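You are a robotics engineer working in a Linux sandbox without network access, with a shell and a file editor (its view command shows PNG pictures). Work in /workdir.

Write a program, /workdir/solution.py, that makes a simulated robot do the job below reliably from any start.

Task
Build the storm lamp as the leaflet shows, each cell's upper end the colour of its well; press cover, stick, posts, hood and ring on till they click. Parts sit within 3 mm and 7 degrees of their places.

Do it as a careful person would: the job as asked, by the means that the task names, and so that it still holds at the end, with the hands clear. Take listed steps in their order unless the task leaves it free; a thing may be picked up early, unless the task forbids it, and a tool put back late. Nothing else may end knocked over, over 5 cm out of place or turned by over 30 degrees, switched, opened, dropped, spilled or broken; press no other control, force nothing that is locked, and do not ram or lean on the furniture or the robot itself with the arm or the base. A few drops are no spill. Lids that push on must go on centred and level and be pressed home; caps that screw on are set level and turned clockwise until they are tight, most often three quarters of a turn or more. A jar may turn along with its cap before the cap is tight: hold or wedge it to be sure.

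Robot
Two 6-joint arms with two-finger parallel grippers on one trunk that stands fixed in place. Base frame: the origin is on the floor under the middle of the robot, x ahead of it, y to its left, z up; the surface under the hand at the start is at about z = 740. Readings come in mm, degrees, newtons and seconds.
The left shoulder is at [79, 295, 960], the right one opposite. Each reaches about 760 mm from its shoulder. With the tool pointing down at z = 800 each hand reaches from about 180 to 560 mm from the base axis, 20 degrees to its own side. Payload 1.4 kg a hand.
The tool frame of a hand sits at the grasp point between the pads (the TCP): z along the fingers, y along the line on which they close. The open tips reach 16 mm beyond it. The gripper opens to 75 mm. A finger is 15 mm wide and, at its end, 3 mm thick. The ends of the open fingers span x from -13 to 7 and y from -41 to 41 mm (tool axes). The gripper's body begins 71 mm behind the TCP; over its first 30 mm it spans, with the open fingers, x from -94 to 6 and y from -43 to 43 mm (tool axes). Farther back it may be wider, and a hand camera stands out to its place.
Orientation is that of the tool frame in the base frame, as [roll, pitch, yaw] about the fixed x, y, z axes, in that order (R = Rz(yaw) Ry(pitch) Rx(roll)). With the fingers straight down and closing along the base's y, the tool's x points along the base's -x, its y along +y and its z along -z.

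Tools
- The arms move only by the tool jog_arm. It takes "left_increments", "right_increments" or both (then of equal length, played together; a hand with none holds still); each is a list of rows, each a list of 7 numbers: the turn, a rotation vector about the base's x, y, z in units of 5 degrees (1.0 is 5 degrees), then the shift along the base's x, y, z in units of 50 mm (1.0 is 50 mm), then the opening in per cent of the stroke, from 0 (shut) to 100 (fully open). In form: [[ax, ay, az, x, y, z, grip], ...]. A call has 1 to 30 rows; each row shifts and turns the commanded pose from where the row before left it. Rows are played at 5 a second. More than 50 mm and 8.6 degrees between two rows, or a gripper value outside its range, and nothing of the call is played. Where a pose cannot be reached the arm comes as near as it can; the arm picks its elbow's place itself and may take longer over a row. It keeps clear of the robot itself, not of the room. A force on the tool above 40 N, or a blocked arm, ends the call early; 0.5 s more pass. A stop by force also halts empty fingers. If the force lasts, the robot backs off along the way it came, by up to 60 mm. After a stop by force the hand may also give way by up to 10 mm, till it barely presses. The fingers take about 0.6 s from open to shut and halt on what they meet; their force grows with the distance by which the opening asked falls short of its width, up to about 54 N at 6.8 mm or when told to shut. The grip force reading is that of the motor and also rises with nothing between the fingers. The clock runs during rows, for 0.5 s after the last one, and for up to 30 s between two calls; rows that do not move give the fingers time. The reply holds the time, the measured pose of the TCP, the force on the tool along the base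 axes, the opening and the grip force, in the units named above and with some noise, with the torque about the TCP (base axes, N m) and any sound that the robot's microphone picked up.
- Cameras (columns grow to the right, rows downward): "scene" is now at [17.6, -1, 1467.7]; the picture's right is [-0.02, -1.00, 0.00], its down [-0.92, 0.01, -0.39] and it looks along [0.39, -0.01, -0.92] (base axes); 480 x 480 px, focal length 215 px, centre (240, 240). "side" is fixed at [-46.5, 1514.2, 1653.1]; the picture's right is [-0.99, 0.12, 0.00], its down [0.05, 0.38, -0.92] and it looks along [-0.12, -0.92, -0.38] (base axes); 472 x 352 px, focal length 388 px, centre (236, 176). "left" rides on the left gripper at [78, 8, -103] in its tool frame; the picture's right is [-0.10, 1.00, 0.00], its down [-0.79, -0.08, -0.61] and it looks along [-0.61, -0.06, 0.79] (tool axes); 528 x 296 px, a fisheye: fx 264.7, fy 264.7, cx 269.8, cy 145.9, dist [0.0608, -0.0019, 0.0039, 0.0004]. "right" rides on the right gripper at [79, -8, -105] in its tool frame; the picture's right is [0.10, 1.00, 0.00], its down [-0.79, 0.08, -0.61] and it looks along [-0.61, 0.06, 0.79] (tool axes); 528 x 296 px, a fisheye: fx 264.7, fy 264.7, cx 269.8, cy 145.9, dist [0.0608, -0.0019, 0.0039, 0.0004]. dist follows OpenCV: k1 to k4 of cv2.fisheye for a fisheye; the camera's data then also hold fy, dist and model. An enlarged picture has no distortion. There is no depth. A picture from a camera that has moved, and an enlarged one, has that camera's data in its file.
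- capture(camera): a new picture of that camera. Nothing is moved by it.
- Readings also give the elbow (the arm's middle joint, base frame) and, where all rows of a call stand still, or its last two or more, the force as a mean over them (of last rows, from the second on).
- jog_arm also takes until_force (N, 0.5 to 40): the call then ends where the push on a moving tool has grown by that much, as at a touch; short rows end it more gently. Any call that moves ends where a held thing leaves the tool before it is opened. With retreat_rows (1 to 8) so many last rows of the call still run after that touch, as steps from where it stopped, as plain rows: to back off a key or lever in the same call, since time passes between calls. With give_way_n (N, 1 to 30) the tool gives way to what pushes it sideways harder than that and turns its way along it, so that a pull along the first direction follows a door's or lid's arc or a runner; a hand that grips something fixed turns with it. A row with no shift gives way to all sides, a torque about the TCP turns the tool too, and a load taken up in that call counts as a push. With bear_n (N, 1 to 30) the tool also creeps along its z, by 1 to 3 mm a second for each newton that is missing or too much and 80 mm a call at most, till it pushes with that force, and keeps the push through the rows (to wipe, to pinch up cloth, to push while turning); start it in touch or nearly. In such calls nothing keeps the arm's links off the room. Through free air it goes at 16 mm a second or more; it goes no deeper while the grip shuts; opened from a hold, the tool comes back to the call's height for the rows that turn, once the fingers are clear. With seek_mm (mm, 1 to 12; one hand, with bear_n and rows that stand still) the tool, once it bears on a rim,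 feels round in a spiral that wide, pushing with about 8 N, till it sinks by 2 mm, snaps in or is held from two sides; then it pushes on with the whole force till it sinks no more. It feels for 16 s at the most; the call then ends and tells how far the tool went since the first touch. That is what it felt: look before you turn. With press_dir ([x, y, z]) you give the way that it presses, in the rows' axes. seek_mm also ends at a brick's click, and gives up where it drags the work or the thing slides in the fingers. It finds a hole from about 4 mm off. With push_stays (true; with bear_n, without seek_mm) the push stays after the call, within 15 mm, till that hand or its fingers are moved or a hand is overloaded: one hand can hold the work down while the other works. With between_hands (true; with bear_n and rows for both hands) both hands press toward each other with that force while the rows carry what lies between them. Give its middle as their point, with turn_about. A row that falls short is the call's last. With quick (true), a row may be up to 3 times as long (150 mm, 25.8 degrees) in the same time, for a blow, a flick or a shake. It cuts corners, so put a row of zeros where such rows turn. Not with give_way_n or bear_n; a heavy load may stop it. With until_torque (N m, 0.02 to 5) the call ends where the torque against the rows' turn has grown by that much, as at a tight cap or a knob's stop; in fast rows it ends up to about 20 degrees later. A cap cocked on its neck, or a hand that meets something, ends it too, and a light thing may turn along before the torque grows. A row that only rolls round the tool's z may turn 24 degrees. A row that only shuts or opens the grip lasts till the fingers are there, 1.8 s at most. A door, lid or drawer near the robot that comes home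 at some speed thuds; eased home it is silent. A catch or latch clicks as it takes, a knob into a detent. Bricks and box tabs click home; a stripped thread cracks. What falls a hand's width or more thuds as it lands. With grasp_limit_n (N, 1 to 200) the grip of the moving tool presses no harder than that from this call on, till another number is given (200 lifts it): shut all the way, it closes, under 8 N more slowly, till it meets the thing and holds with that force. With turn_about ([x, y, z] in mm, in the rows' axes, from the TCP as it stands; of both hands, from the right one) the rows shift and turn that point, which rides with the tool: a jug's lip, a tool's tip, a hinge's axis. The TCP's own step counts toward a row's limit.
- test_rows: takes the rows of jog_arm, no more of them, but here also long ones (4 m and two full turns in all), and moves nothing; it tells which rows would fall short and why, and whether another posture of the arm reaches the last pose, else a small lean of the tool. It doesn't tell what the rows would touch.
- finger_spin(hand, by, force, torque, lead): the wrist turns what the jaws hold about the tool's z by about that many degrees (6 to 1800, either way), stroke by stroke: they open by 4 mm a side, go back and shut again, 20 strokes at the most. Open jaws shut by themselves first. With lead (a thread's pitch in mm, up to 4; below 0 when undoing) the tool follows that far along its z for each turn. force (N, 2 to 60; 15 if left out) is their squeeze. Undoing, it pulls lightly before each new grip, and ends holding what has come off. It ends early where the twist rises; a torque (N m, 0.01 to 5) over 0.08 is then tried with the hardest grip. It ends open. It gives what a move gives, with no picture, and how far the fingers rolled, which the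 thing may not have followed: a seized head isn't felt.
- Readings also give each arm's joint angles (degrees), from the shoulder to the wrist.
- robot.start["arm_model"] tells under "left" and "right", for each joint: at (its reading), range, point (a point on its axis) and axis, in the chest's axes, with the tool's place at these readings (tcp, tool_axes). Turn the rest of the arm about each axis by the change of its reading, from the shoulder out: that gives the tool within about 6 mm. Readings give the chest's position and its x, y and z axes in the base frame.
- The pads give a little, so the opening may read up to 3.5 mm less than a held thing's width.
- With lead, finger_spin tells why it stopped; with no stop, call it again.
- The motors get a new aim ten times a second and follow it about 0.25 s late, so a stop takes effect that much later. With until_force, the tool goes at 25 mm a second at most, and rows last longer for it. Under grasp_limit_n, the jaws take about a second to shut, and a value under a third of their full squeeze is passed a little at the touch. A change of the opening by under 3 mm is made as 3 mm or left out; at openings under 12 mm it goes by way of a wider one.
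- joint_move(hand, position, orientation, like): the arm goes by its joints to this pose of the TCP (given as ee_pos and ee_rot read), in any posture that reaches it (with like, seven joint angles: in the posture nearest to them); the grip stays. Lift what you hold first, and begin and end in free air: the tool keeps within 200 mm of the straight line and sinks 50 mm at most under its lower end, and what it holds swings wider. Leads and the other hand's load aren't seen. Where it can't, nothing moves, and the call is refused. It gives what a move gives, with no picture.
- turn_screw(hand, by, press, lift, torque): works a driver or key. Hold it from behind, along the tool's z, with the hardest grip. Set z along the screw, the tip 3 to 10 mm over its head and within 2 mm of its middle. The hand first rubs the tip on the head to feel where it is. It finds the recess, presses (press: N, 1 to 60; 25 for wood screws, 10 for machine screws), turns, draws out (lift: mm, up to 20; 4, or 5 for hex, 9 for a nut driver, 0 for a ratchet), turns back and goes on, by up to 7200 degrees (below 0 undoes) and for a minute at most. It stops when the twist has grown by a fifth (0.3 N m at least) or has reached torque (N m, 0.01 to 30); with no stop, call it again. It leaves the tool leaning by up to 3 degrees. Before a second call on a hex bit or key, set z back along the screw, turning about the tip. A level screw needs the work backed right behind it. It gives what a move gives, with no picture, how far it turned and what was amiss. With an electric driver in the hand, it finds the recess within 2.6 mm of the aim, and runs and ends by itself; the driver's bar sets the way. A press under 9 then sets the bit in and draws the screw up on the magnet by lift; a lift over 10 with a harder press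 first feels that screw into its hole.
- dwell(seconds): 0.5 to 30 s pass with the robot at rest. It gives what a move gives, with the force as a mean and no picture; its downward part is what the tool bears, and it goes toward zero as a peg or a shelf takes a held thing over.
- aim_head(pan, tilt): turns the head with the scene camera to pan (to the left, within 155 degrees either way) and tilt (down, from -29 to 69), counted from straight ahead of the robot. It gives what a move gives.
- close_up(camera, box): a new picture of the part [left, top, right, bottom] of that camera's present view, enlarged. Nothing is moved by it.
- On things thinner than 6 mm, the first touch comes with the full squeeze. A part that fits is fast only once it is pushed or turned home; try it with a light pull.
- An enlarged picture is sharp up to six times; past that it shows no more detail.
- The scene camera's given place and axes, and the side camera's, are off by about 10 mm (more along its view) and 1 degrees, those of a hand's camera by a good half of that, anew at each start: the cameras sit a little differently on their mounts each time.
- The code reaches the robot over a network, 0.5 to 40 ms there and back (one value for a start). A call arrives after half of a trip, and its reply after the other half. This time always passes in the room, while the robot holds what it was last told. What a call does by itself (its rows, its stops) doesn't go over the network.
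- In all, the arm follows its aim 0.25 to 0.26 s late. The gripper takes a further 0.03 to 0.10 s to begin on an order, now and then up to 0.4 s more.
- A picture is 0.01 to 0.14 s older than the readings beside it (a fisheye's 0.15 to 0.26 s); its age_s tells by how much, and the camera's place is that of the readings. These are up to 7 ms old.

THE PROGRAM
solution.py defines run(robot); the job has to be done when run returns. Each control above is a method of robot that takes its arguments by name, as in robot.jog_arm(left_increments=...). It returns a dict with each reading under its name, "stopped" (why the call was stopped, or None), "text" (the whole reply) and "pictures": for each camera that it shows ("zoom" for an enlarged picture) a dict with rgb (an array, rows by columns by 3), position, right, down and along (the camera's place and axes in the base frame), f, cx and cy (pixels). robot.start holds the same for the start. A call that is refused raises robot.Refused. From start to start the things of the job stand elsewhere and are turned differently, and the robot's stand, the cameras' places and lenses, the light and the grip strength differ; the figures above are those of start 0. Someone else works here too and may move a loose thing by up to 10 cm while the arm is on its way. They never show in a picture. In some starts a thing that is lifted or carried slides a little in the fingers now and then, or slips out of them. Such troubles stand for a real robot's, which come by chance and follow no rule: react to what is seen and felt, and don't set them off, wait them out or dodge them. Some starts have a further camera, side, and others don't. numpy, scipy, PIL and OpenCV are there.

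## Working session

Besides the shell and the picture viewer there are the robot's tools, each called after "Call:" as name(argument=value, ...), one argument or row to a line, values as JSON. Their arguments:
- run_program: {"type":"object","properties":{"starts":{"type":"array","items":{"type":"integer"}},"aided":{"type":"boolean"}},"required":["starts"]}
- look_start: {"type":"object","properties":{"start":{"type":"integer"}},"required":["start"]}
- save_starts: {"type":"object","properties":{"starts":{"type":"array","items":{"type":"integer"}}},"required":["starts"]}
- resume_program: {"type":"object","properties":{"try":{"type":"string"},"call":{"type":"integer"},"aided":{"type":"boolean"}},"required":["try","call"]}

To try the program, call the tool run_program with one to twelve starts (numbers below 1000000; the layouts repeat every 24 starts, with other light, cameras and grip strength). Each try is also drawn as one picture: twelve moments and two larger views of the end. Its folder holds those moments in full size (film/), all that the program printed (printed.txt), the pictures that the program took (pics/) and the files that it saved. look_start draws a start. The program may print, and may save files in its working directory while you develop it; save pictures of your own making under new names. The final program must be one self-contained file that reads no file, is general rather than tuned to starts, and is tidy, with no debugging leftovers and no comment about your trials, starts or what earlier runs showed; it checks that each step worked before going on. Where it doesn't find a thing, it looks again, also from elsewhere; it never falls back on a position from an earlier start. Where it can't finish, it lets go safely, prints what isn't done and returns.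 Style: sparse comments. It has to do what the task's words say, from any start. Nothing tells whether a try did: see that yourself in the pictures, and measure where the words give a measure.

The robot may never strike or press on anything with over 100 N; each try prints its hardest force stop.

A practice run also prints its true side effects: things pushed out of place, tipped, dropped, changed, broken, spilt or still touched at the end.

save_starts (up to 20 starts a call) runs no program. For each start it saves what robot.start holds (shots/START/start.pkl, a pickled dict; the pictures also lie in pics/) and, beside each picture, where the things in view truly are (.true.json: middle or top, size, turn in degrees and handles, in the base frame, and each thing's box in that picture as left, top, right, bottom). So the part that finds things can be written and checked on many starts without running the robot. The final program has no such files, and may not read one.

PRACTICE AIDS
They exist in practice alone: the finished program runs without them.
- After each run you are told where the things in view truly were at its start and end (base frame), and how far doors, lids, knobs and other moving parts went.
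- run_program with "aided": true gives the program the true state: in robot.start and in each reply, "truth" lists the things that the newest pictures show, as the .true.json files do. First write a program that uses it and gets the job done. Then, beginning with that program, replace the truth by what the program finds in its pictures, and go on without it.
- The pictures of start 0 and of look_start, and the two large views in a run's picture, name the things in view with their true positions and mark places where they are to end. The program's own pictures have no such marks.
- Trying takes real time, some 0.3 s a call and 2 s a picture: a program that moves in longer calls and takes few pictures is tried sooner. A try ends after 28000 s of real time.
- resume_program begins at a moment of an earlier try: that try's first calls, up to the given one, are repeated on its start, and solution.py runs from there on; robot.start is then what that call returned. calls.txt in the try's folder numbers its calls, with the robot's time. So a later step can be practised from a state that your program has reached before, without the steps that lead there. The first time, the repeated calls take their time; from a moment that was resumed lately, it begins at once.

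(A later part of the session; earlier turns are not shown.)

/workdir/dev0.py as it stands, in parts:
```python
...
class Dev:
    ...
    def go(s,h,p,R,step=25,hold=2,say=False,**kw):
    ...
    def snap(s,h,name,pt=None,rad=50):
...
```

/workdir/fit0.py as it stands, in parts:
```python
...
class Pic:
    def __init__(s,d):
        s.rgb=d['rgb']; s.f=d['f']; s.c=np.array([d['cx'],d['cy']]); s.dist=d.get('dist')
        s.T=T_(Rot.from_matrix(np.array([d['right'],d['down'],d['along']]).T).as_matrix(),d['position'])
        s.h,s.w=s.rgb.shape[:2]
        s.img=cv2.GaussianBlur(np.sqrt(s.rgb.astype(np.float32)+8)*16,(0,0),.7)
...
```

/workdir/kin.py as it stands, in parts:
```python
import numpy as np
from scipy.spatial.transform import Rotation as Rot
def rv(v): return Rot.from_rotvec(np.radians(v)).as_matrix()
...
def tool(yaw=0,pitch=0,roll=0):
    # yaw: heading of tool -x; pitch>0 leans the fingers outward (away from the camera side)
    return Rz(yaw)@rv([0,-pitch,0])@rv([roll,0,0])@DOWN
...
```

View /workdir/pics/a.png

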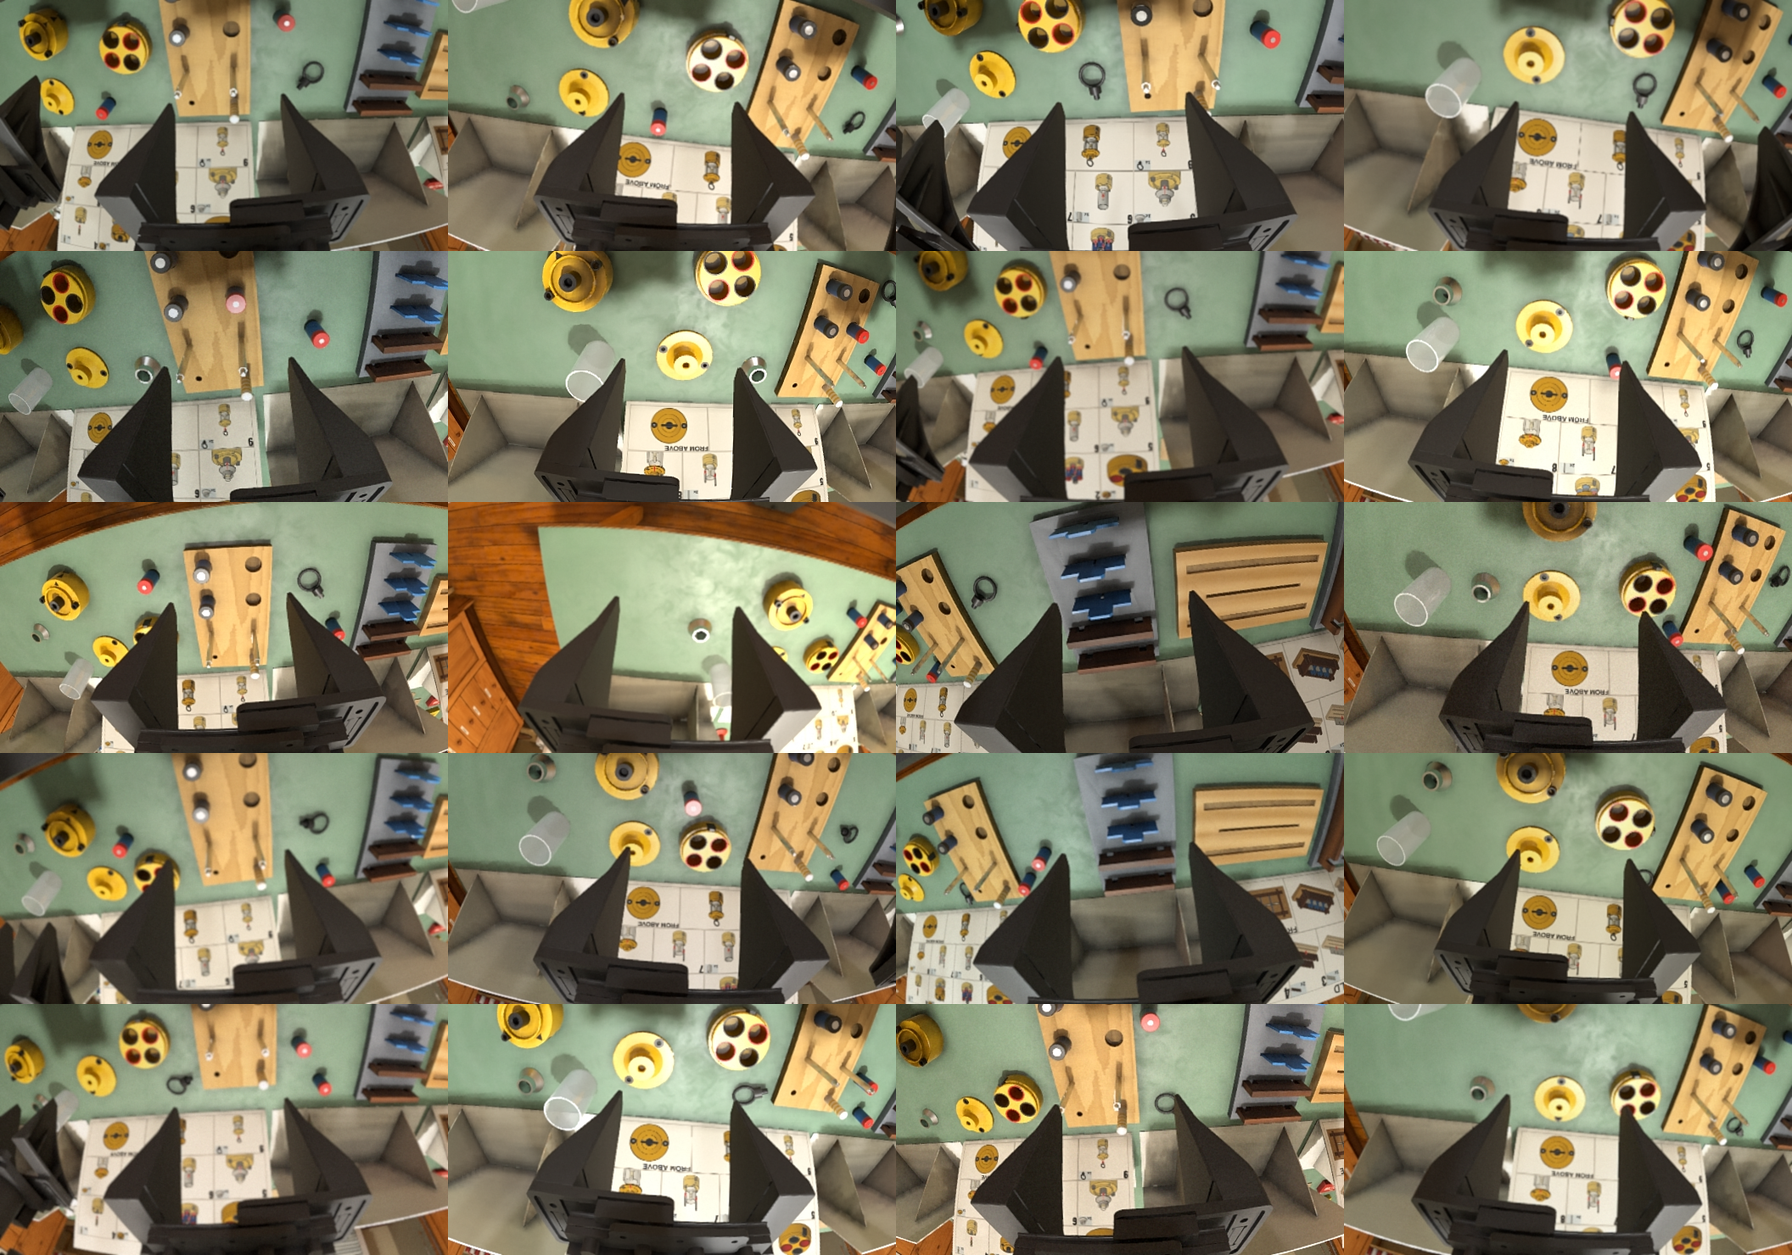

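```bash
mkdir -p /workdir/src; cd /workdir; cat > src/a_math.py <<'E'
import itertools

import cv2
import numpy as np
from scipy.spatial.transform import Rotation

TABLE = 740.0
UP = np.array([0.0, 0.0, 1.0])


class Trouble(Exception):
    """A step did not work."""


# ---------------------------------------------------------------- poses

def turn(vector):
    return cv2.Rodrigues(np.radians(np.asarray(vector, float)))[0]


def turn_of(R):
    return np.degrees(Rotation.from_matrix(R[:3, :3]).as_rotvec())


def pose(R=None, p=None):
    T = np.eye(4)
    if R is not None:
        T[:3, :3] = R
    if p is not None:
        T[:3, 3] = p
    return T


def at(x=0, y=0, z=0, yaw=0):
    return pose(turn([0, 0, yaw]), [x, y, z])


def inv(T):
    return pose(T[:3, :3].T, -T[:3, :3].T @ T[:3, 3])


def apply(T, points):
    return np.asarray(points, float) @ T[:3, :3].T + T[:3, 3]


def nudge(T, d):
    return T @ pose(turn(d[3:]), d[:3])


def gap(A, B):
    """The nudge that takes pose A to pose B."""
    D = inv(A) @ B
    return np.r_[D[:3, 3], turn_of(D)]


def norm(v):
    return float(np.linalg.norm(v))


def unit(v):
    return v / (np.linalg.norm(v, axis=-1, keepdims=True) + 1e-12)


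def wrap(angle, period=360):
    return (angle + period / 2) % period - period / 2


def yaw_of(T):
    return np.degrees(np.arctan2(T[1, 0], T[0, 0]))


def tilt_of(T):
    return np.degrees(np.arccos(np.clip(T[2, 2], -1, 1)))


def swing(a, b):
    """The shortest rotation that takes direction a to direction b."""
    a, b = unit(np.asarray(a, float)), unit(np.asarray(b, float))
    axis = np.cross(a, b)
    return turn(unit(axis) * np.degrees(np.arctan2(norm(axis), a @ b)))


def hand_axes(yaw, lean=0):
    """Fingers down, camera looking along yaw, the tips leaning that way by lean."""
    return turn([0, 0, yaw]) @ turn([0, -lean, 0]) @ np.diag([-1.0, 1.0, -1.0])


def step(x):
    return 0.5 + 0.5 * np.tanh(x)
E
cat > src/b_shape.py <<'E'


# ---------------------------------------------------------------- shapes

STUFF = {"-": 0, "Y": 1, "K": 2, "R": 3, "B": 4, "W": 5}


class Shape:
    """Turned solids (x, y, outline), convex blocks (colour, corners) and a hoop.

    An outline runs r, z, colour, r, z, ...: Yellow, blacK, Red, Blue, White or
    any (-), with a dot after the colour where the next corner shows no edge.
    """

    def __init__(self, turned=(), blocks=(), hoop=None, clear=False):
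        self.hoop, self.clear = hoop, clear
        cones, stuff, self.rims, self.lines, self.blocks = [], [], [], [], []
        for x, y, outline in turned:
            r, z, colours = outline[0::3], outline[1::3], outline[2::3]
            first, last = len(cones), len(cones) + len(colours) - 1
            for i, colour in enumerate(colours):
                cones.append((x, y, r[i], z[i], r[i + 1], z[i + 1]))
                stuff.append(STUFF[colour[0]])
            for i in range(len(r)):
                if r[i] > 0 and not (i and colours[i - 1].endswith(".")):
                    self.rims.append((x, y, r[i], z[i], max(first, first + i - 1), min(last, first + i)))
        self.cones = np.array(cones, float).reshape(-1, 6)
        reach = [(x + s * r, y + s * r, z) for x, y, *ends in cones
                 for r, z in (ends[:2], ends[2:]) for s in (-1, 1)]
        for colour, corners in blocks:
            corners = np.array(corners, float)
            planes = np.unique(ConvexHull(corners).equations.round(4), axis=0)
            touch = np.abs(corners @ planes[:, :3].T + planes[:, 3]) < 0.03
            for i, j in itertools.combinations(range(len(corners)), 2):
                faces = np.flatnonzero(touch[i] & touch[j]) + len(stuff)
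                if len(faces) > 1:
                    self.lines.append((corners[i], corners[j], faces[0], faces[1]))
            self.blocks.append((planes, len(stuff)))
            stuff += [STUFF[colour]] * len(planes)
            reach += list(corners)
        if hoop:
            height, radius, _ = hoop
            a = np.arange(96) * np.pi / 48
            self.beads = np.c_[radius * np.cos(a), 0 * a, height + radius * np.sin(a)]
            stuff.append(STUFF["K"])
            reach += list(self.beads)
        self.stuff = np.array(stuff + [0])
        low, high = np.min(reach, axis=0), np.max(reach, axis=0)
        self.middle, self.size = (low + high) / 2, norm(high - low) / 2
        self.radius = max(high[:2] - low[:2]) / 2

    def outline(self, eye, spacing):
        """Points on all edges and contours: place, tangent, the faces on both sides."""
        rows = []

        def add(points, tangents, a, b):
            rows.append(np.column_stack([points, np.broadcast_to(tangents, points.shape),
                                         np.full(len(points), a), np.full(len(points), b)]))

        def line(A, B, a, b):
            n = max(1, round(norm(B - A) / spacing))
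            add(A + (np.arange(n)[:, None] + 0.5) / n * (B - A), unit(B - A), a, b)

        for x, y, r, z, a, b in self.rims:
            n = max(8, int(2 * np.pi * r / spacing))
            t = (np.arange(n) + 0.5) * 2 * np.pi / n
            add(np.c_[x + r * np.cos(t), y + r * np.sin(t), np.full(n, z)],
                np.c_[-np.sin(t), np.cos(t), 0 * t], a, b)
        for face, (x, y, r0, z0, r1, z1) in enumerate(self.cones):
            if z1 - z0 < 2.5:
                continue
            k = (r0 + (r1 - r0) / (z1 - z0) * (eye[2] - z0)) / (np.hypot(eye[0] - x, eye[1] - y) + 1e-6)
            if abs(k) < 1:
                for t in np.arctan2(eye[1] - y, eye[0] - x) + np.array([1, -1]) * np.arccos(k):
                    c, s = np.cos(t), np.sin(t)
                    line(np.array([x + r0 * c, y + r0 * s, z0]), np.array([x + r1 * c, y + r1 * s, z1]), face, face)
        for A, B, a, b in self.lines:
            line(A, B, a, b)
        if self.hoop:
            height, radius, wire = self.hoop
            beads = self.beads[::max(1, round(spacing * 48 / np.pi / radius))]
            along = unit(np.cross(beads - height * UP, [0, 1, 0]))
            for s in (-wire, wire):
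                add(beads + s * unit(np.cross(along, beads - eye)), along, len(self.stuff) - 2, len(self.stuff) - 2)
        rows = np.vstack(rows)
        return rows[:, :3], rows[:, 3:6], rows[:, 6:].astype(int)

    def cast(self, eye, rays):
        """Depth and face of the first hit of each ray."""
        depth, face = np.full(len(rays), np.inf), np.full(len(rays), -1)
        near = np.linalg.norm(np.cross(rays, self.middle - eye), axis=1) < self.size + 4
        rays = rays[near]
        hits = np.full((len(rays), len(self.stuff)), np.inf)
        dx, dy, dz = rays[:, :1], rays[:, 1:2], rays[:, 2:]
        x, y, r0, z0, r1, z1 = self.cones.T
        x, y, z = eye[0] - x, eye[1] - y, eye[2] - z0
        flat = z1 == z0
        height = np.where(flat, 1, z1 - z0)
        slope = (r1 - r0) / height
        with np.errstate(all="ignore"):
            t = -z / dz
            r = np.hypot(x + t * dx, y + t * dy)
            first = np.where(flat & (t > 0) & (r >= np.minimum(r0, r1)) & (r <= np.maximum(r0, r1)), t, np.inf)
            r = r0 + slope * z
            a, b = dx * dx + dy * dy - (slope * dz) ** 2, x * dx + y * dy - r * slope * dz
            root = np.sqrt(b * b - a * (x * x + y * y - r * r))
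            for t in ((root - b) / a, (-root - b) / a):
                s = (z + t * dz) / height
                first = np.where(~flat & (t > 0) & (s >= 0) & (s <= 1) & (t < first), t, first)
            hits[:, :len(self.cones)] = first
            for planes, start in self.blocks:
                rate = rays @ planes[:, :3].T + 1e-12
                t = -(planes[:, :3] @ eye + planes[:, 3]) / rate
                enter = np.where(rate < 0, t, -np.inf)
                t_in = enter.max(1)
                ok = np.flatnonzero((t_in < np.where(rate > 0, t, np.inf).min(1)) & (t_in > 0))
                hits[ok, start + enter.argmax(1)[ok]] = t_in[ok]
            if self.hoop:
                b = rays @ (self.beads - eye).T
                inside = b * b - ((self.beads - eye) ** 2).sum(1) + self.hoop[2] ** 2
                hits[:, -2] = np.where(inside > 0, b - np.sqrt(inside), np.inf).min(1)
        depth[near] = hits.min(1)
        face[near] = np.where(np.isfinite(depth[near]), hits.argmin(1), -1)
        return depth, face
E
sed -i 's/^from scipy.spatial.transform import Rotation/from scipy.spatial import ConvexHull\nfrom scipy.spatial.transform import Rotation/' src/a_math.py
cat > src/d_vision.py <<'E'


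# ---------------------------------------------------------------- pictures

class Picture:
    """A picture with its lens. Poses here are in the camera's frame."""

    def __init__(self, data, balance=(1, 1, 1)):
        self.rgb, self.f, self.dist = data["rgb"], data["f"], data.get("dist")
        self.centre = np.array([data["cx"], data["cy"]]) - 0.5
        self.limit = np.array(self.rgb.shape[1::-1]) - 1
        axes = np.array([data["right"], data["down"], data["along"]]).T
        self.read = pose(Rotation.from_matrix(axes).as_matrix(), data["position"])
        smooth = cv2.GaussianBlur(self.rgb.astype(np.float32), (0, 0), 0.7) * np.float32(balance)
        self.tone = 16 * np.sqrt(smooth + 8)
        r, g, b = cv2.split(smooth)
        top = smooth.max(2)
        v = top + 15
        red = step(((r - g) / v - 0.2) / 0.1) * step((0.16 - (g - b) / v) / 0.08)
        yellow = step((r - 0.92 * g) / v / 0.07) * step(((g - b) / v - 0.17) / 0.15)
        black = step((0.17 - (top - smooth.min(2)) / v) / 0.12) * step((120 - top) / 70)
        blue = step(((b - r) / v - 0.12) / 0.12)
        white = step((smooth.min(2) - 150) / 70)
        self.kinds = np.dstack([0 * r, yellow, black, red, blue, white])
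        self.green = step(((g - np.maximum(r, b)) / v - 0.06) / 0.04)
        self.maps = {}

    def pixel(self, P):
        if self.dist is None:
            return self.centre + self.f * P[..., :2] / np.maximum(P[..., 2:], 1e-3)
        r = np.hypot(P[..., 0], P[..., 1]) + 1e-9
        t = np.arctan2(r, P[..., 2])
        return self.centre + (self.f * t * np.polyval([*self.dist[::-1], 1], t * t) / r)[..., None] * P[..., :2]

    def ray(self, u):
        d = (np.asarray(u, float) - self.centre) / self.f
        if self.dist is None:
            return unit(np.concatenate([d, np.ones_like(d[..., :1])], -1))
        r = np.linalg.norm(d, axis=-1, keepdims=True) + 1e-9
        t = r
        for _ in range(6):
            t = r / np.polyval([*self.dist[::-1], 1], t * t)
        return np.concatenate([d / r * np.sin(t), np.cos(t)], -1)

    def shows(self, u, margin=2):
        return ((u >= margin) & (u <= self.limit - margin)).all(-1)

    def edge_map(self, direction, one, other):
        """At half size: how well each place suits an edge from one colour to another."""
        if not self.maps:
            half = cv2.resize(self.tone, None, fx=0.5, fy=0.5, interpolation=cv2.INTER_AREA)
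            self.maps["slopes"] = cv2.Sobel(half, -1, 1, 0) / 8, cv2.Sobel(half, -1, 0, 1) / 8
            self.maps["kinds"] = self.kinds[::2, ::2]
        key = direction, one, other
        if key not in self.maps:
            c, s = np.float32(np.cos(direction * np.pi / 8)), np.float32(np.sin(direction * np.pi / 8))
            if direction % 8 not in self.maps:
                gx, gy = self.maps["slopes"]
                g = np.linalg.norm(gx * c + gy * s, axis=2) - np.linalg.norm(gy * c - gx * s, axis=2)
                g = np.maximum(g - 0.3, 0)
                self.maps[direction % 8] = g / (g + 4)
            shift = round(1.6 * s), round(1.6 * c)
            sides = [np.roll(self.maps["kinds"][..., k], (sign * shift[0], sign * shift[1]), (0, 1))
                     for sign in (1, -1) for k in (one, other)]
            self.maps[key] = cv2.GaussianBlur(self.maps[direction % 8] * suits(*sides, one == other, one == 0), (0, 0), 0.9)
        return self.maps[key]


def suits(a_before, b_before, a_after, b_after, same, unknown):
    """How well the colours on both sides agree with an edge from a to b."""
    crease = np.where(unknown, 0.6, 0.2 + 0.45 * np.minimum(a_before, a_after))
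    border = 0.1 + 0.9 * step(3 * (a_before - b_before - a_after + b_after) - 0.1)
    return np.where(same, crease, border).astype(np.float32)


class Edges:
    """The edges of a shape that a picture should show when the shape is at T."""

    def __init__(self, pic, shape, T, others=(), spacing=6):
        eye = inv(T)[:3, 3]
        mm = norm(shape.middle - eye) / pic.f
        P, along, faces = shape.outline(eye, spacing * mm)
        u = pic.pixel(apply(T, P))
        ok = pic.shows(u) & (apply(T, P)[:, 2] > 20)
        self.framed = ok.mean()
        P, along, faces, u = P[ok], along[ok], faces[ok], u[ok]
        side = unit(np.cross(P - eye, along)) * min(0.3, mm)
        rays = unit(np.vstack([P - side, P + side]) - eye)
        depth, face = shape.cast(eye, rays)
        stuff = shape.stuff[face]
        free = face[:len(P)] != face[len(P):]
        for other, S in others:
            if not other.clear:
                D = inv(S) @ T
                d, f = other.cast(apply(D, eye), rays @ D[:3, :3].T)
                front = d < depth - 0.2
                depth[front], face[front], stuff[front] = d[front], -2, other.stuff[f[front]]
        depth, face, stuff = depth.reshape(2, -1), face.reshape(2, -1), stuff.reshape(2, -1)
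        own = (face == faces[:, 0]) | (face == faces[:, 1])
        ok = own.any(0) & (face[0] != face[1]) & (own | (depth > np.linalg.norm(P - eye, axis=1) - 2)).all(0)
        self.bare = ok.sum() / max(1, free.sum())
        self.T, self.P, self.u, self.stuff, self.mm = T, P[ok], u[ok], stuff[:, ok], mm
        self.contour = (own[0].astype(int) - own[1])[ok]
        t = unit(pic.pixel(apply(T, self.P + 0.1 * along[ok])) - self.u)
        n = np.c_[-t[:, 1], t[:, 0]]
        self.n = n * np.sign(((pic.pixel(apply(T, self.P + side[ok])) - self.u) * n).sum(1))[:, None]
        self.pic = pic

    def rates(self):
        """Pixels across each edge for each of the six nudges."""
        moved = [self.pic.pixel(apply(nudge(self.T, 0.01 * e), self.P)) for e in np.eye(6)]
        return np.stack([((u - self.u) * self.n).sum(1) * 100 for u in moved], 1)

    def across(self, image, offsets, aside=0):
        q = self.u + aside * self.n[:, ::-1] * [1, -1]
        q = (q[:, None] + offsets[None, :, None] * self.n[:, None]).astype(np.float32)
        return cv2.remap(image, q[..., 0], q[..., 1], cv2.INTER_LINEAR, borderMode=cv2.BORDER_REPLICATE)

    def steps(self, reach, most):
        """The clearest steps of colour across each edge: offset in pixels and worth."""
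        s = np.arange(-reach - 3, reach + 3.01, 0.5)
        tone = sum(self.across(self.pic.tone, s, aside) for aside in (-1.5, 0, 1.5)) / 3
        g = np.linalg.norm(tone[:, 2:] - tone[:, :-2], axis=2)
        before, mid, after = g[:, 4:-6], g[:, 5:-5], g[:, 6:-4]
        offset = s[6:-6] + 0.25 * (before - after) / np.minimum(before + after - 2 * mid, -1e-6)
        kinds, rows = self.across(self.pic.kinds, s), np.arange(len(self.u))
        a, b = kinds[rows, :, self.stuff[0]], kinds[rows, :, self.stuff[1]]
        worth = suits(a[:, 1:-11], b[:, 1:-11], a[:, 11:-1], b[:, 11:-1],
                      (self.stuff[0] == self.stuff[1])[:, None], (self.stuff[0] == 0)[:, None])
        sharp = np.maximum(mid - np.minimum(g[:, :-10], g[:, 10:]) - 0.8, 0)
        worth = worth * ((mid > before) & (mid >= after)) * sharp / (sharp + 4)
        best = np.argsort(-worth, axis=1)[:, :most]
        worth = np.take_along_axis(worth, best, 1)
        return np.where(worth > 0, np.take_along_axis(offset, best, 1), 99), worth

    def slide(self, reach):
        """The score of the edges at each shift, in steps of two pixels."""
        n = int(reach / 2) + 1
        total = np.zeros((2 * n + 1, 2 * n + 1), np.float32)
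        bins = np.round(np.arctan2(self.n[:, 1], self.n[:, 0]) * 8 / np.pi).astype(int) % 16
        for (x, y), direction, one, other in zip(np.round((self.u - 0.5) / 2).astype(int), bins, *self.stuff):
            x0, y0 = max(0, x - n), max(0, y - n)
            part = self.pic.edge_map(direction, one, other)[y0:y + n + 1, x0:x + n + 1]
            total[y0 - y + n:, x0 - x + n:][:part.shape[0], :part.shape[1]] += part
        return total / max(len(self.u), 12)


class Sight:
    """A fitted pose, how well it agrees with the picture, and its information matrix."""

    def __init__(self, T, score=0.0, info=None, count=0):
        self.T, self.score, self.count = T, score, count
        self.info = np.zeros((6, 6)) if info is None else info


def settle(edges, prior, spread, starts):
    """Robust linear fit of the edges from many starts; prior is (nudge, information)."""
    J = edges.rates()
    centre, stiff = prior
    offset, worth = edges.steps(int(np.clip(3 * spread + 2, 3, 30)), 6 if spread > 2 else 3)
    tries = np.random.default_rng(0).multivariate_normal(np.zeros(6), np.linalg.inv(stiff), starts)
    tries *= np.minimum(1, 1.5 * spread / (np.sqrt(((tries @ J.T) ** 2).mean(1)) + 1e-9))[:, None]
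    tries[0] = 0
    JJ = (J[:, :, None] * J[:, None, :]).reshape(len(J), 36)
    for width in np.geomspace(max(0.9, spread / 2), 0.8, 9):
        pull = worth * np.exp(-0.5 * ((offset - (tries @ J.T)[..., None]) / width) ** 2)
        pick = pull.argmax(2)
        aim, pull = offset[np.arange(len(J)), pick], pull.max(2)
        weight = pull / width ** 2 / 4
        tries = np.linalg.solve((weight @ JJ).reshape(-1, 6, 6) + stiff,
                                ((weight * aim) @ J + stiff @ centre)[..., None])[..., 0]
    merit = pull.sum(1) / 4 - 0.5 * (((tries - centre) @ stiff) * (tries - centre)).sum(1)
    best = merit.argmax()
    # Blur and glare widen or narrow a contour, so its width says little about depth.
    G = np.c_[J, edges.contour]
    info = G.T @ (pull[best][:, None] * G) / 2 + np.diag([0] * 6 + [8])
    info = info[:6, :6] - np.outer(info[6, :6], info[6, :6]) / info[6, 6]
    return Sight(nudge(edges.T, tries[best]), pull[best].sum() / max(len(J), 12), info, len(J))


def refine(pic, shape, T, sigma, others=(), spread=4.0):
    """Fit a shape that is within a few pixels of T; sigma is its freedom in mm and degrees."""
    stiff = sigma if np.ndim(sigma) == 2 else np.diag(1 / np.square(np.asarray(sigma, float)))
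    sight = Sight(T)
    for width, starts, spacing in ((spread, 40, 8), (min(spread, 2), 16, 6), (1, 1, 5)):
        edges = Edges(pic, shape, sight.T, others, spacing)
        if len(edges.u) < 8:
            return Sight(T)
        sight = settle(edges, (gap(sight.T, T), stiff), width, starts)
    return sight


def search(pic, shape, guesses, reach, others=(), keep=1):
    """Slide each guessed pose over the picture by up to reach mm; the best few (score, pose)."""
    found = []
    for T in guesses:
        edges = Edges(pic, shape, T, others, 8)
        scores = edges.slide(reach / edges.mm)
        n, middle = len(scores) // 2, apply(T, shape.middle)
        for _ in range(keep):
            y, x = np.unravel_index(scores.argmax(), scores.shape)
            ray = pic.ray(pic.pixel(middle) + 2 * np.array([x - n, y - n]))
            found.append((float(scores[y, x]), pose(T[:3, :3], T[:3, 3] + ray * norm(middle) - middle)))
            cv2.circle(scores, (int(x), int(y)), 4, -1, -1)
    return sorted(found, key=lambda f: -f[0])[:keep]
E
cat > lib.py <<'E'
import glob,pickle,sys,time,os
_src=''.join(open(f).read() for f in sorted(glob.glob('/workdir/src/*.py')))
open('/tmp/_lamp_%d.py'%os.getuid(),'w').write(_src)
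exec(compile(_src,'/tmp/_lamp_%d.py'%os.getuid(),'exec'))
from PIL import Image
np.set_printoptions(precision=2,suppress=True,linewidth=160)
def draw(pic,items,z=2,others=(),im=None,spacing=7):
    if im is None: im=cv2.resize(pic.rgb,None,fx=z,fy=z,interpolation=cv2.INTER_CUBIC)
    for k,(M,T) in enumerate(items):
        e=Edges(pic,M,T,[o for o in list(items)+list(others) if o[1] is not T],spacing)
        for u in (e.u+.5)*z-.5: cv2.circle(im,tuple(np.round(u*16).astype(int)),int(10+5*z),[(255,0,255),(0,255,255),(255,80,0),(0,0,255)][k%4],-1,cv2.LINE_AA,4)
    return im
def save(ims,name='pics/a.png',cols=3):
    h=max(i.shape[0] for i in ims);w=max(i.shape[1] for i in ims)
    M=np.zeros((h*((len(ims)+cols-1)//cols),w*min(cols,len(ims)),3),np.uint8)
    for k,i in enumerate(ims): M[k//cols*h:k//cols*h+i.shape[0],k%cols*w:k%cols*w+i.shape[1]]=i
    Image.fromarray(M).save('/workdir/'+name)
def bundle(build,par,free,views,Ls=(3,2.5,2,1.5,1.2,1,1,1),pw=None):
    par=dict(par); Ts=[v[1] for v in views]; N=len(free)+6*len(views)
    for L in Ls:
        Js=[];Os=[];Ws=[]; M=build(par); Ms=[(build({**par,k:par[k]+1e-3}),build({**par,k:par[k]-1e-3})) for k in free]
        for i,v in enumerate(views):
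            pic=v[0]; T=Ts[i]; e=Edges(pic,M,T,v[2] if len(v)>2 else (),4); eye=inv(T)[:3,3]
            J=np.zeros((len(e.u),N)); J[:,len(free)+6*i:][:,:6]=e.rates()
            from scipy.spatial import cKDTree
            for j,Mk in enumerate(Ms):
                for sg,M2 in zip((1,-1),Mk):
                    P2=M2.outline(eye,4*e.mm)[0]; d,ix=cKDTree(P2).query(e.P)
                    col=((pic.pixel(apply(T,P2[ix]))-e.u)*e.n).sum(1)*1e3*sg
                    J[d<.01,j]=col[d<.01]
            o,w=e.steps(int(3*L+2),4); Js.append(J);Os.append(o);Ws.append(w)
        J=np.vstack(Js);o=np.vstack(Os);w=np.vstack(Ws);d=np.zeros(N)
        for _ in range(8):
            pull=w*np.exp(-.5*((o-(J@d)[:,None])/L)**2); aim=o[np.arange(len(o)),pull.argmax(1)]; W=pull.max(1)
            d=np.linalg.solve(J.T@(W[:,None]*J)+np.diag(np.r_[np.full(len(free),3.),np.tile(pw or [.3]*6,len(views))]),J.T@(W*aim))
        for j,k in enumerate(free): par[k]+=d[j]
        Ts=[nudge(T,d[len(free)+6*i:][:6]) for i,T in enumerate(Ts)]
    return par,Ts,W.mean()
E
cat > g3.py <<'E'
from lib import *
log=pickle.load(open('runs/007_start0/log.pkl','rb'))
def pics(name): return [Picture(l[3]) for l in log if l[0]==name and l[2]=='zoom']
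def scaled(T,s): return pose(T[:3,:3],T[:3,3]*s)
def run(name,build,par,W,fixed='',yaws=(0,),z=1.1,P=None,sig=(10,10,10,2,2,3),reach=35):
    V=[]; M=build(par); t=time.time()
    for pic in P or pics(name):
        c=search(pic,M,[scaled(inv(pic.read)@W@at(yaw=y),s) for y in yaws for s in (.94,.97,1,1.03,1.06)],reach)
        s=refine(pic,M,c[0][1],sig); V.append((pic,s.T)); print(round(c[0][0],2),round(s.score,2),end=' | ')
    print(time.time()-t)
    par,Ts,q=bundle(build,par,[k for k in par if k not in fixed.split()],V); print(name,{k:round(float(v),2) for k,v in par.items()},q)
    for (pic,_),T in zip(V,Ts):
        C=W@inv(T); print('  cam true-read',C[:3,3]-pic.read[:3,3],turn_of(C[:3,:3]@pic.read[:3,:3].T))
    return [draw(v[0],[(build(par),T)],z) for v,T in zip(V,Ts)]
def base(p):
    S=[(0,0,(0,0,'Y',46,0,'Y',46,p['zs'],'Y',p['r2'],p['zs'],'Y',p['r2'],p['zc'],'Y',p['r3'],p['zt'],'Y',0,p['zt']))]
    for x in (1,-1):
        for y in (1,-1):
            c='R' if x*y<0 else 'K'
            S.append((x*p['w'],y*p['w'],(p['ro'],p['zt']+.05,c,p['ri'],p['zt']+.05,'-',0,p['zt']+.05)))
    return Shape(S)
def hood(p):
    S=[(0,0,(0,0,'Y',48,0,'Y',48,p['z0'],'Y',p['r1'],p['z1'],'Y',p['rc'],p['z1'],'Y',p['rk'],p['z2'],'Y',p['rk'],32,'Y',p['rh'],32,'Y',p['rb'],p['zb'],'-.',p['rb'],20))]
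    for x in (1,-1): S.append((x*p['w'],0,(p['ro'],p['z1']+.05,'K',p['ri'],p['z1']+.05,'-',0,p['z1']+.05)))
    return Shape(S)
def refl(p): return Shape([(0,0,(0,0,'-',24.5,0,'-',24.5,p['z1'],'-',p['rk'],p['z2'],'-',p['rk'],26,'W',p['ri'],26,'-.',p['ri'],0))])
if __name__=='__main__':
    a=run('base',base,dict(zs=25,r2=42.7,zc=31.5,r3=41.7,zt=33,w=18.7,ro=15.6,ri=14.2),at(275,5,740,101),yaws=(0,-4))
    a+=run('hood',hood,dict(z0=5,r1=47,z1=6,rc=31,rk=19,z2=16,rh=6.6,rb=5.1,zb=30.5,w=40,ro=7.3,ri=3.5),at(391,-139,740,-43),yaws=(0,-4))
    a+=run('refl',refl,dict(z1=2,rk=15,z2=14,ri=11.7),at(318,-307,740))
    save(a)
E
time python3 g3.py
```

```text
0.42 0.28 | 0.52 0.28 | 0.45 0.27 | 0.9827709197998047
base {'zs': 25.31, 'r2': 42.7, 'zc': 31.67, 'r3': 41.34, 'zt': 33.46, 'w': 18.48, 'ro': 16.0, 'ri': 14.18} 0.4527063825552895
  cam true-read [12.62 -6.96  1.45] [-1.85  1.12  2.11]
  cam true-read [11.63 -5.59  0.52] [-1.84  0.38  2.59]
  cam true-read [10.5  -2.33 -0.42] [-0.95  0.01  2.36]
0.39 0.34 | 0.51 0.41 | 0.52 0.45 | 0.7106263637542725
hood {'z0': 4.89, 'r1': 47.04, 'z1': 6.07, 'rc': 30.86, 'rk': 19.01, 'z2': 16.24, 'rh': 6.61, 'rb': 5.09, 'zb': 30.46, 'w': 39.52, 'ro': 7.45, 'ri': 3.41} 0.4702848807681968
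  cam true-read [ 7.05 -7.36  3.4 ] [-0.3   1.57  2.86]
  cam true-read [ 8.6  -4.57  2.13] [-0.78  0.94  2.8 ]
  cam true-read [ 8.43 -1.85  0.69] [-0.29  0.18  2.44]
0.39 0.38 | 0.5 0.37 | 0.39 0.3 | 0.44324398040771484
refl {'z1': 1.83, 'rk': 15.29, 'z2': 14.57, 'ri': 11.79} 0.4520128201673426
  cam true-read [11.22  2.29 -5.1 ] [0.16 2.38 0.02]
  cam true-read [ 6.09 11.55 -8.81] [0.23 0.22 0.04]
  cam true-read [ 7.36 16.71 -7.85] [ 0.93 -1.15  0.03]
real	0m6.930s
user	0m8.811s
sys	0m0.284s
```

View /workdir/pics/a.png

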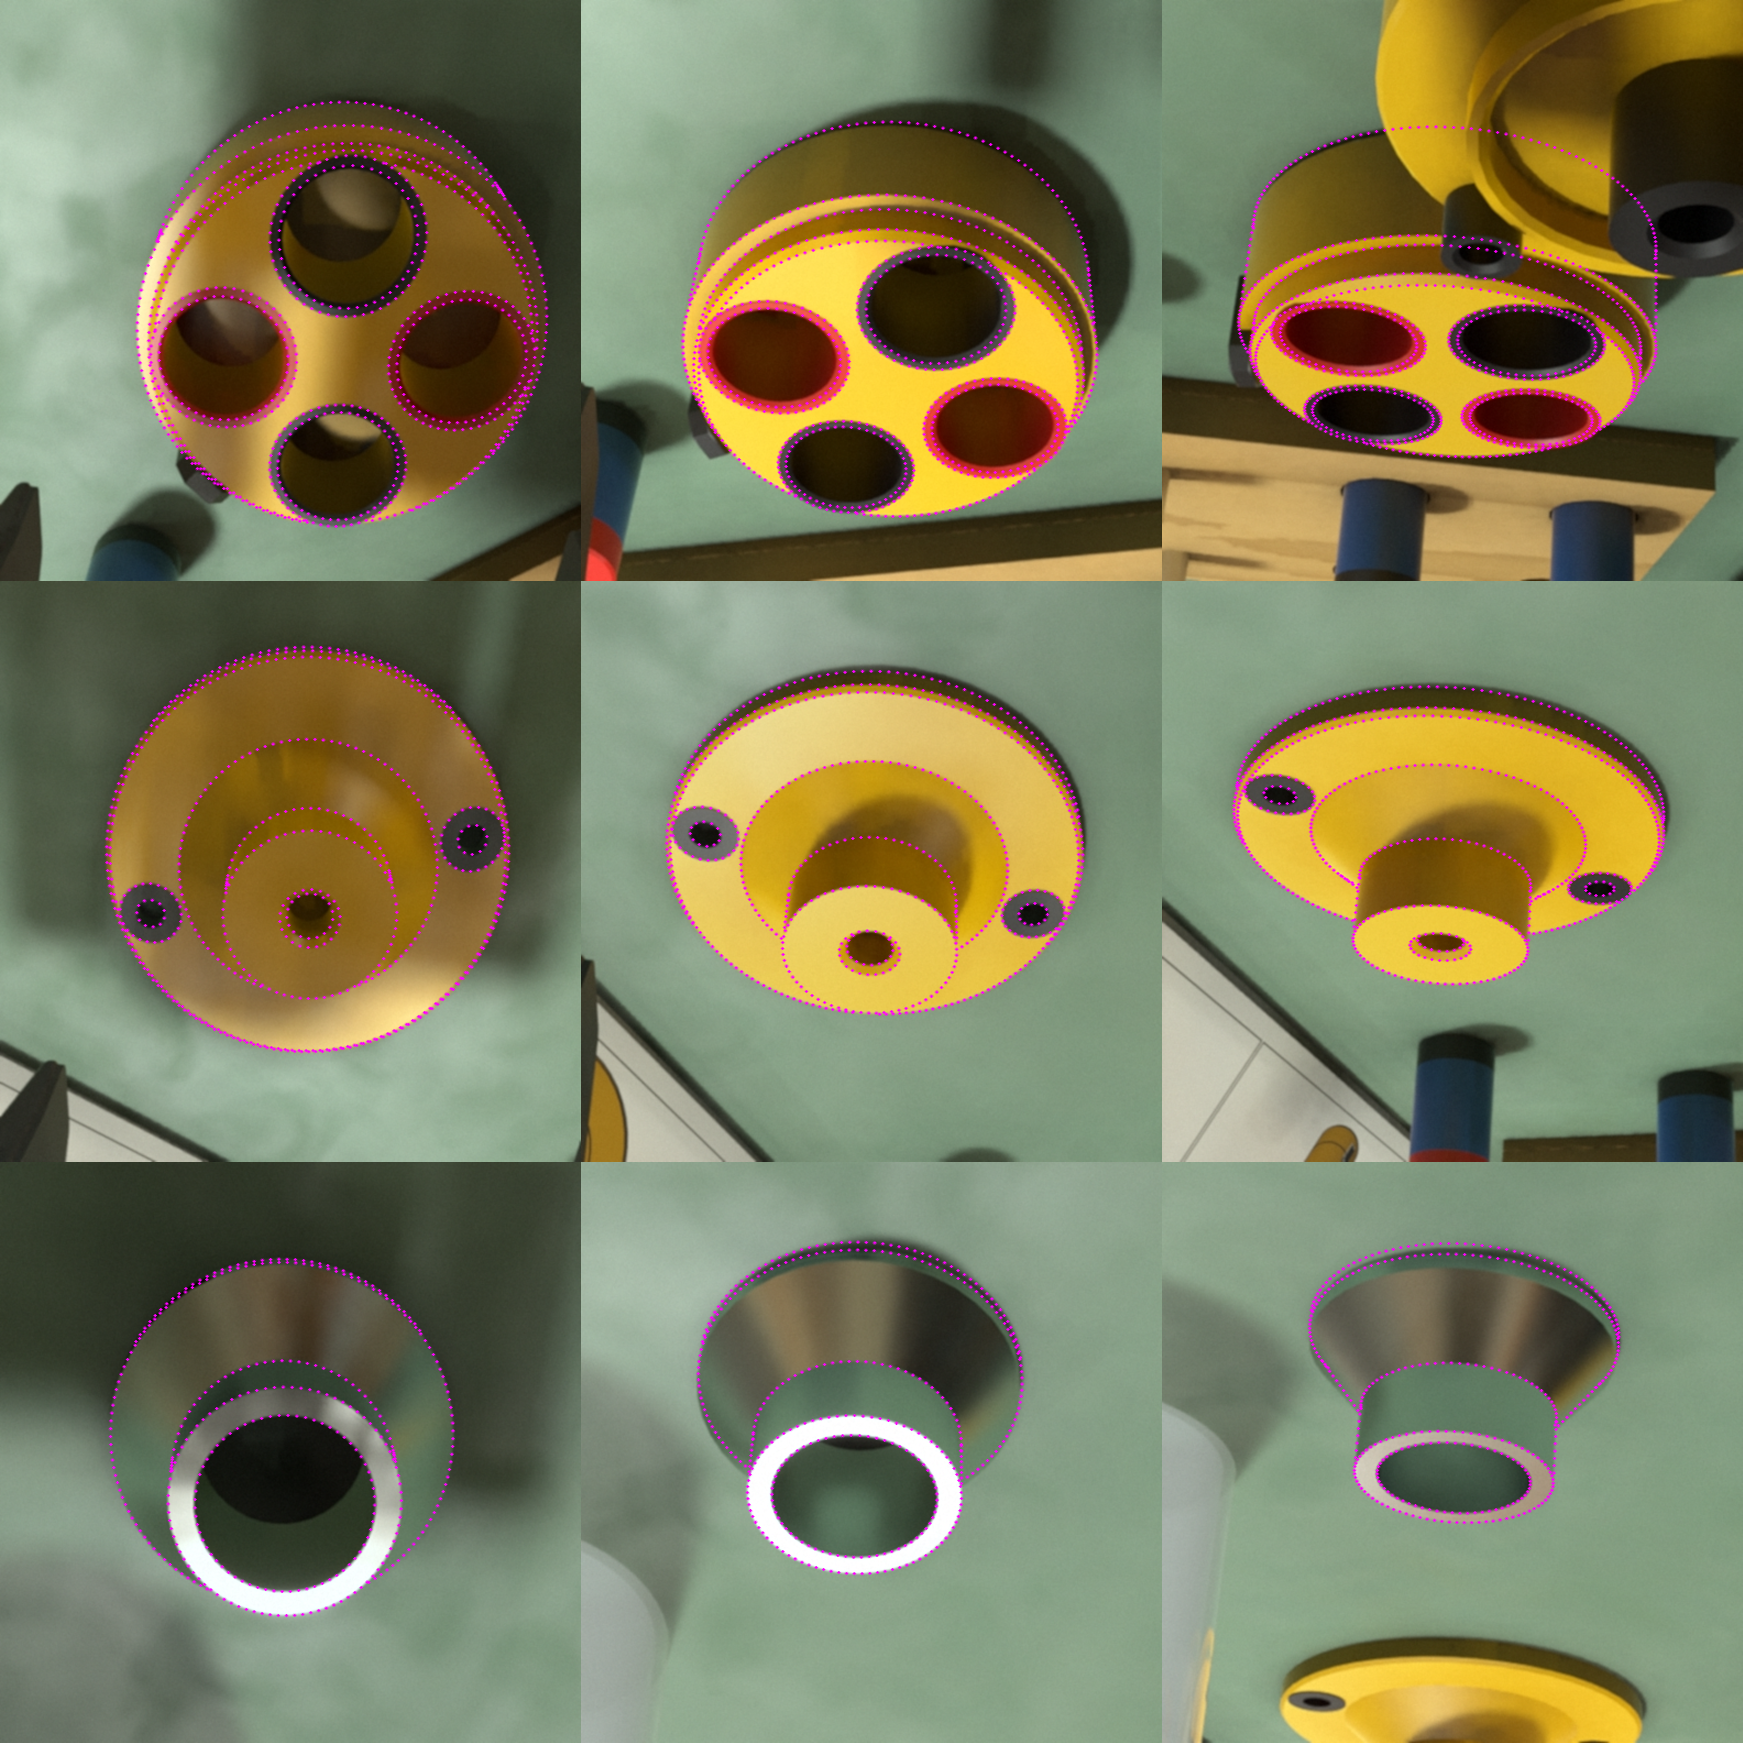

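```bash
cd /workdir; cat > solution.py <<'E'
import sys; sys.path.insert(0,'/workdir')
from dev0 import *
def view(D,h,name,pt,yaw,pitch,dist,ang,rad):
    R=tool(yaw,pitch); a=np.radians(ang)
    p=np.array(pt)-R@(np.array([78,0,-103])+dist*np.array([-np.sin(a),0,np.cos(a)]))
    up=D.cmd[h][0].copy(); up[2]=max(up[2],930); D.go(h,up,D.cmd[h][1],hold=0)
    D.go(h,np.r_[p[:2],max(p[2],930)],R,hold=0); D.go(h,p,R,hold=4)
    D.snap(h,name,pt,rad)
def run(robot):
    D=Dev(robot); h='right'
    D.go('left',[300,330,980],tool(0))
    pt=[292,-368,775]
    for a in ((-20,0,260,22),(-60,10,260,28),(40,10,260,28),(60,28,280,32),(-70,28,280,32)): view(D,h,'cover',pt,*a,66)
    D.go(h,[300,-300,980],tool(0)); h='left'
    for a in ((-30,0,330,20),(-70,10,330,22)): view(D,h,'board',[365,60,760],*a,140)
    view(D,h,'key',[276,-161,760],-80,28,280,32,62)
    # the left hand seen by the right camera
    D.go('right',[300,-110,880],tool(90,40),hold=3)
    for y in (0,-90):
      for g in (100,20):
        D.grip['left']=g
        D.go('left',[300,40,930],tool(y),hold=6)
        D.snap('right','hand',[300,40,950],70)
    D.save()
E
cat > g4.py <<'E'
from g3 import *
def cell(p): return Shape([(0,0,(0,0,'K',p['rc'],0,'K',13,p['c'],'K',13,p['zk'],'B',13,p['zr'],'R',13,p['h']-p['c'],'R',p['rc'],p['h'],'R',p['rb'],p['h'],'W',0,p['h']))])
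def cellb(p): return Shape([(0,0,(0,0,'R',p['rc'],0,'R',13,p['c'],'R',13,p['zr'],'B',13,p['zk'],'K',13,p['h']-p['c'],'K',p['rc'],p['h'],'K',p['rb'],p['h'],'W',0,p['h']))])
def globe(p): return Shape([(0,0,(p['ri'],0,'-',28.5,0,'-',28.5,89,'W',p['ri'],89,'-.',p['ri'],0))])
def post(p): return Shape([(0,0,(0,9,'-',5,9,'-',5,p['z1'],'-',p['r'],p['z1'],'-',p['r'],p['z2'],'-',p['r2'],98,'W',0,98))])
def stick(p):
    o=[0,12,'-',8,12]
    for i in range(4): o+=['-',8,p['z0']+i*p['dz'],'Y',8,p['z0']+i*p['dz']+p['b']]
    return Shape([(0,0,(*o,'-',8,p['z1'],'W',p['r'],70,'W',0,70))])
def ring(p): return Shape([(0,0,(0,0,'K',p['r0'],0,'K',p['r1'],p['c'],'K',p['r1'],p['z1'],'K',10,p['z1'],'K',10,p['z2'],'K',0,p['z2']))],hoop=(p['h'],p['R'],p['w']))
if __name__=='__main__':
    a=run('cell',cell,dict(rc=12,c=1,zk=9,zr=38,h=50,rb=3.5),at(361,38,740),fixed='h',z=.8)
    a+=run('cellb',cellb,dict(rc=12,c=1,zk=41,zr=12,h=50,rb=6),at(280,120,745),fixed='h zr',z=.8)
    a+=run('post',post,dict(z1=90,r=3.2,z2=97,r2=2.2),at(350,200,749),z=.8,reach=20)
    a+=run('stick',stick,dict(z0=32,dz=8,b=4,z1=67,r=5.5),at(415,200,746),z=.8,reach=20)
    W=at(230,290,748,51)@pose(turn([101,0,0]))@at(z=-32.5)
    a+=run('ring',ring,dict(r0=4,r1=5,c=1,z1=12,z2=24,h=42,R=20,w=3),W,z=.8,yaws=(0,))
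    a+=run('globe',globe,dict(ri=26),at(406,-291,740),z=.8)[:2]
    save(a,cols=4)
E
python3 g4.py | grep -v cam
```

```text
0.35 0.35 | 0.33 0.3 | 0.3581387996673584
cell {'rc': 12.39, 'c': 1.26, 'zk': 9.4, 'zr': 39.48, 'h': 50.0, 'rb': 3.64} 0.41692940880472307
0.26 0.25 | 0.3 0.29 | 0.30561304092407227
cellb {'rc': 12.3, 'c': 1.02, 'zk': 40.88, 'zr': 12.0, 'h': 50.0, 'rb': 6.13} 0.29879085618107054
0.32 0.38 | 0.34 0.39 | 0.1996912956237793
post {'z1': 90.74, 'r': 3.38, 'z2': 98.74, 'r2': 2.16} 0.42859800088140815
0.32 0.4 | 0.37 0.27 | 0.2553713321685791
stick {'z0': 30.1, 'dz': 8.95, 'b': 4.27, 'z1': 68.05, 'r': 6.02} 0.47813179886948587
0.2 0.18 | 0.24 0.22 | 0.2751154899597168
ring {'r0': 4.07, 'r1': 4.95, 'c': 1.13, 'z1': 11.57, 'z2': 23.97, 'h': 41.03, 'R': 19.29, 'w': 2.68} 0.2761218370960477
0.46 0.57 | 0.37 0.42 | 0.37 0.36 | 0.3847939968109131
globe {'ri': 25.97} 0.4666694993777583
```

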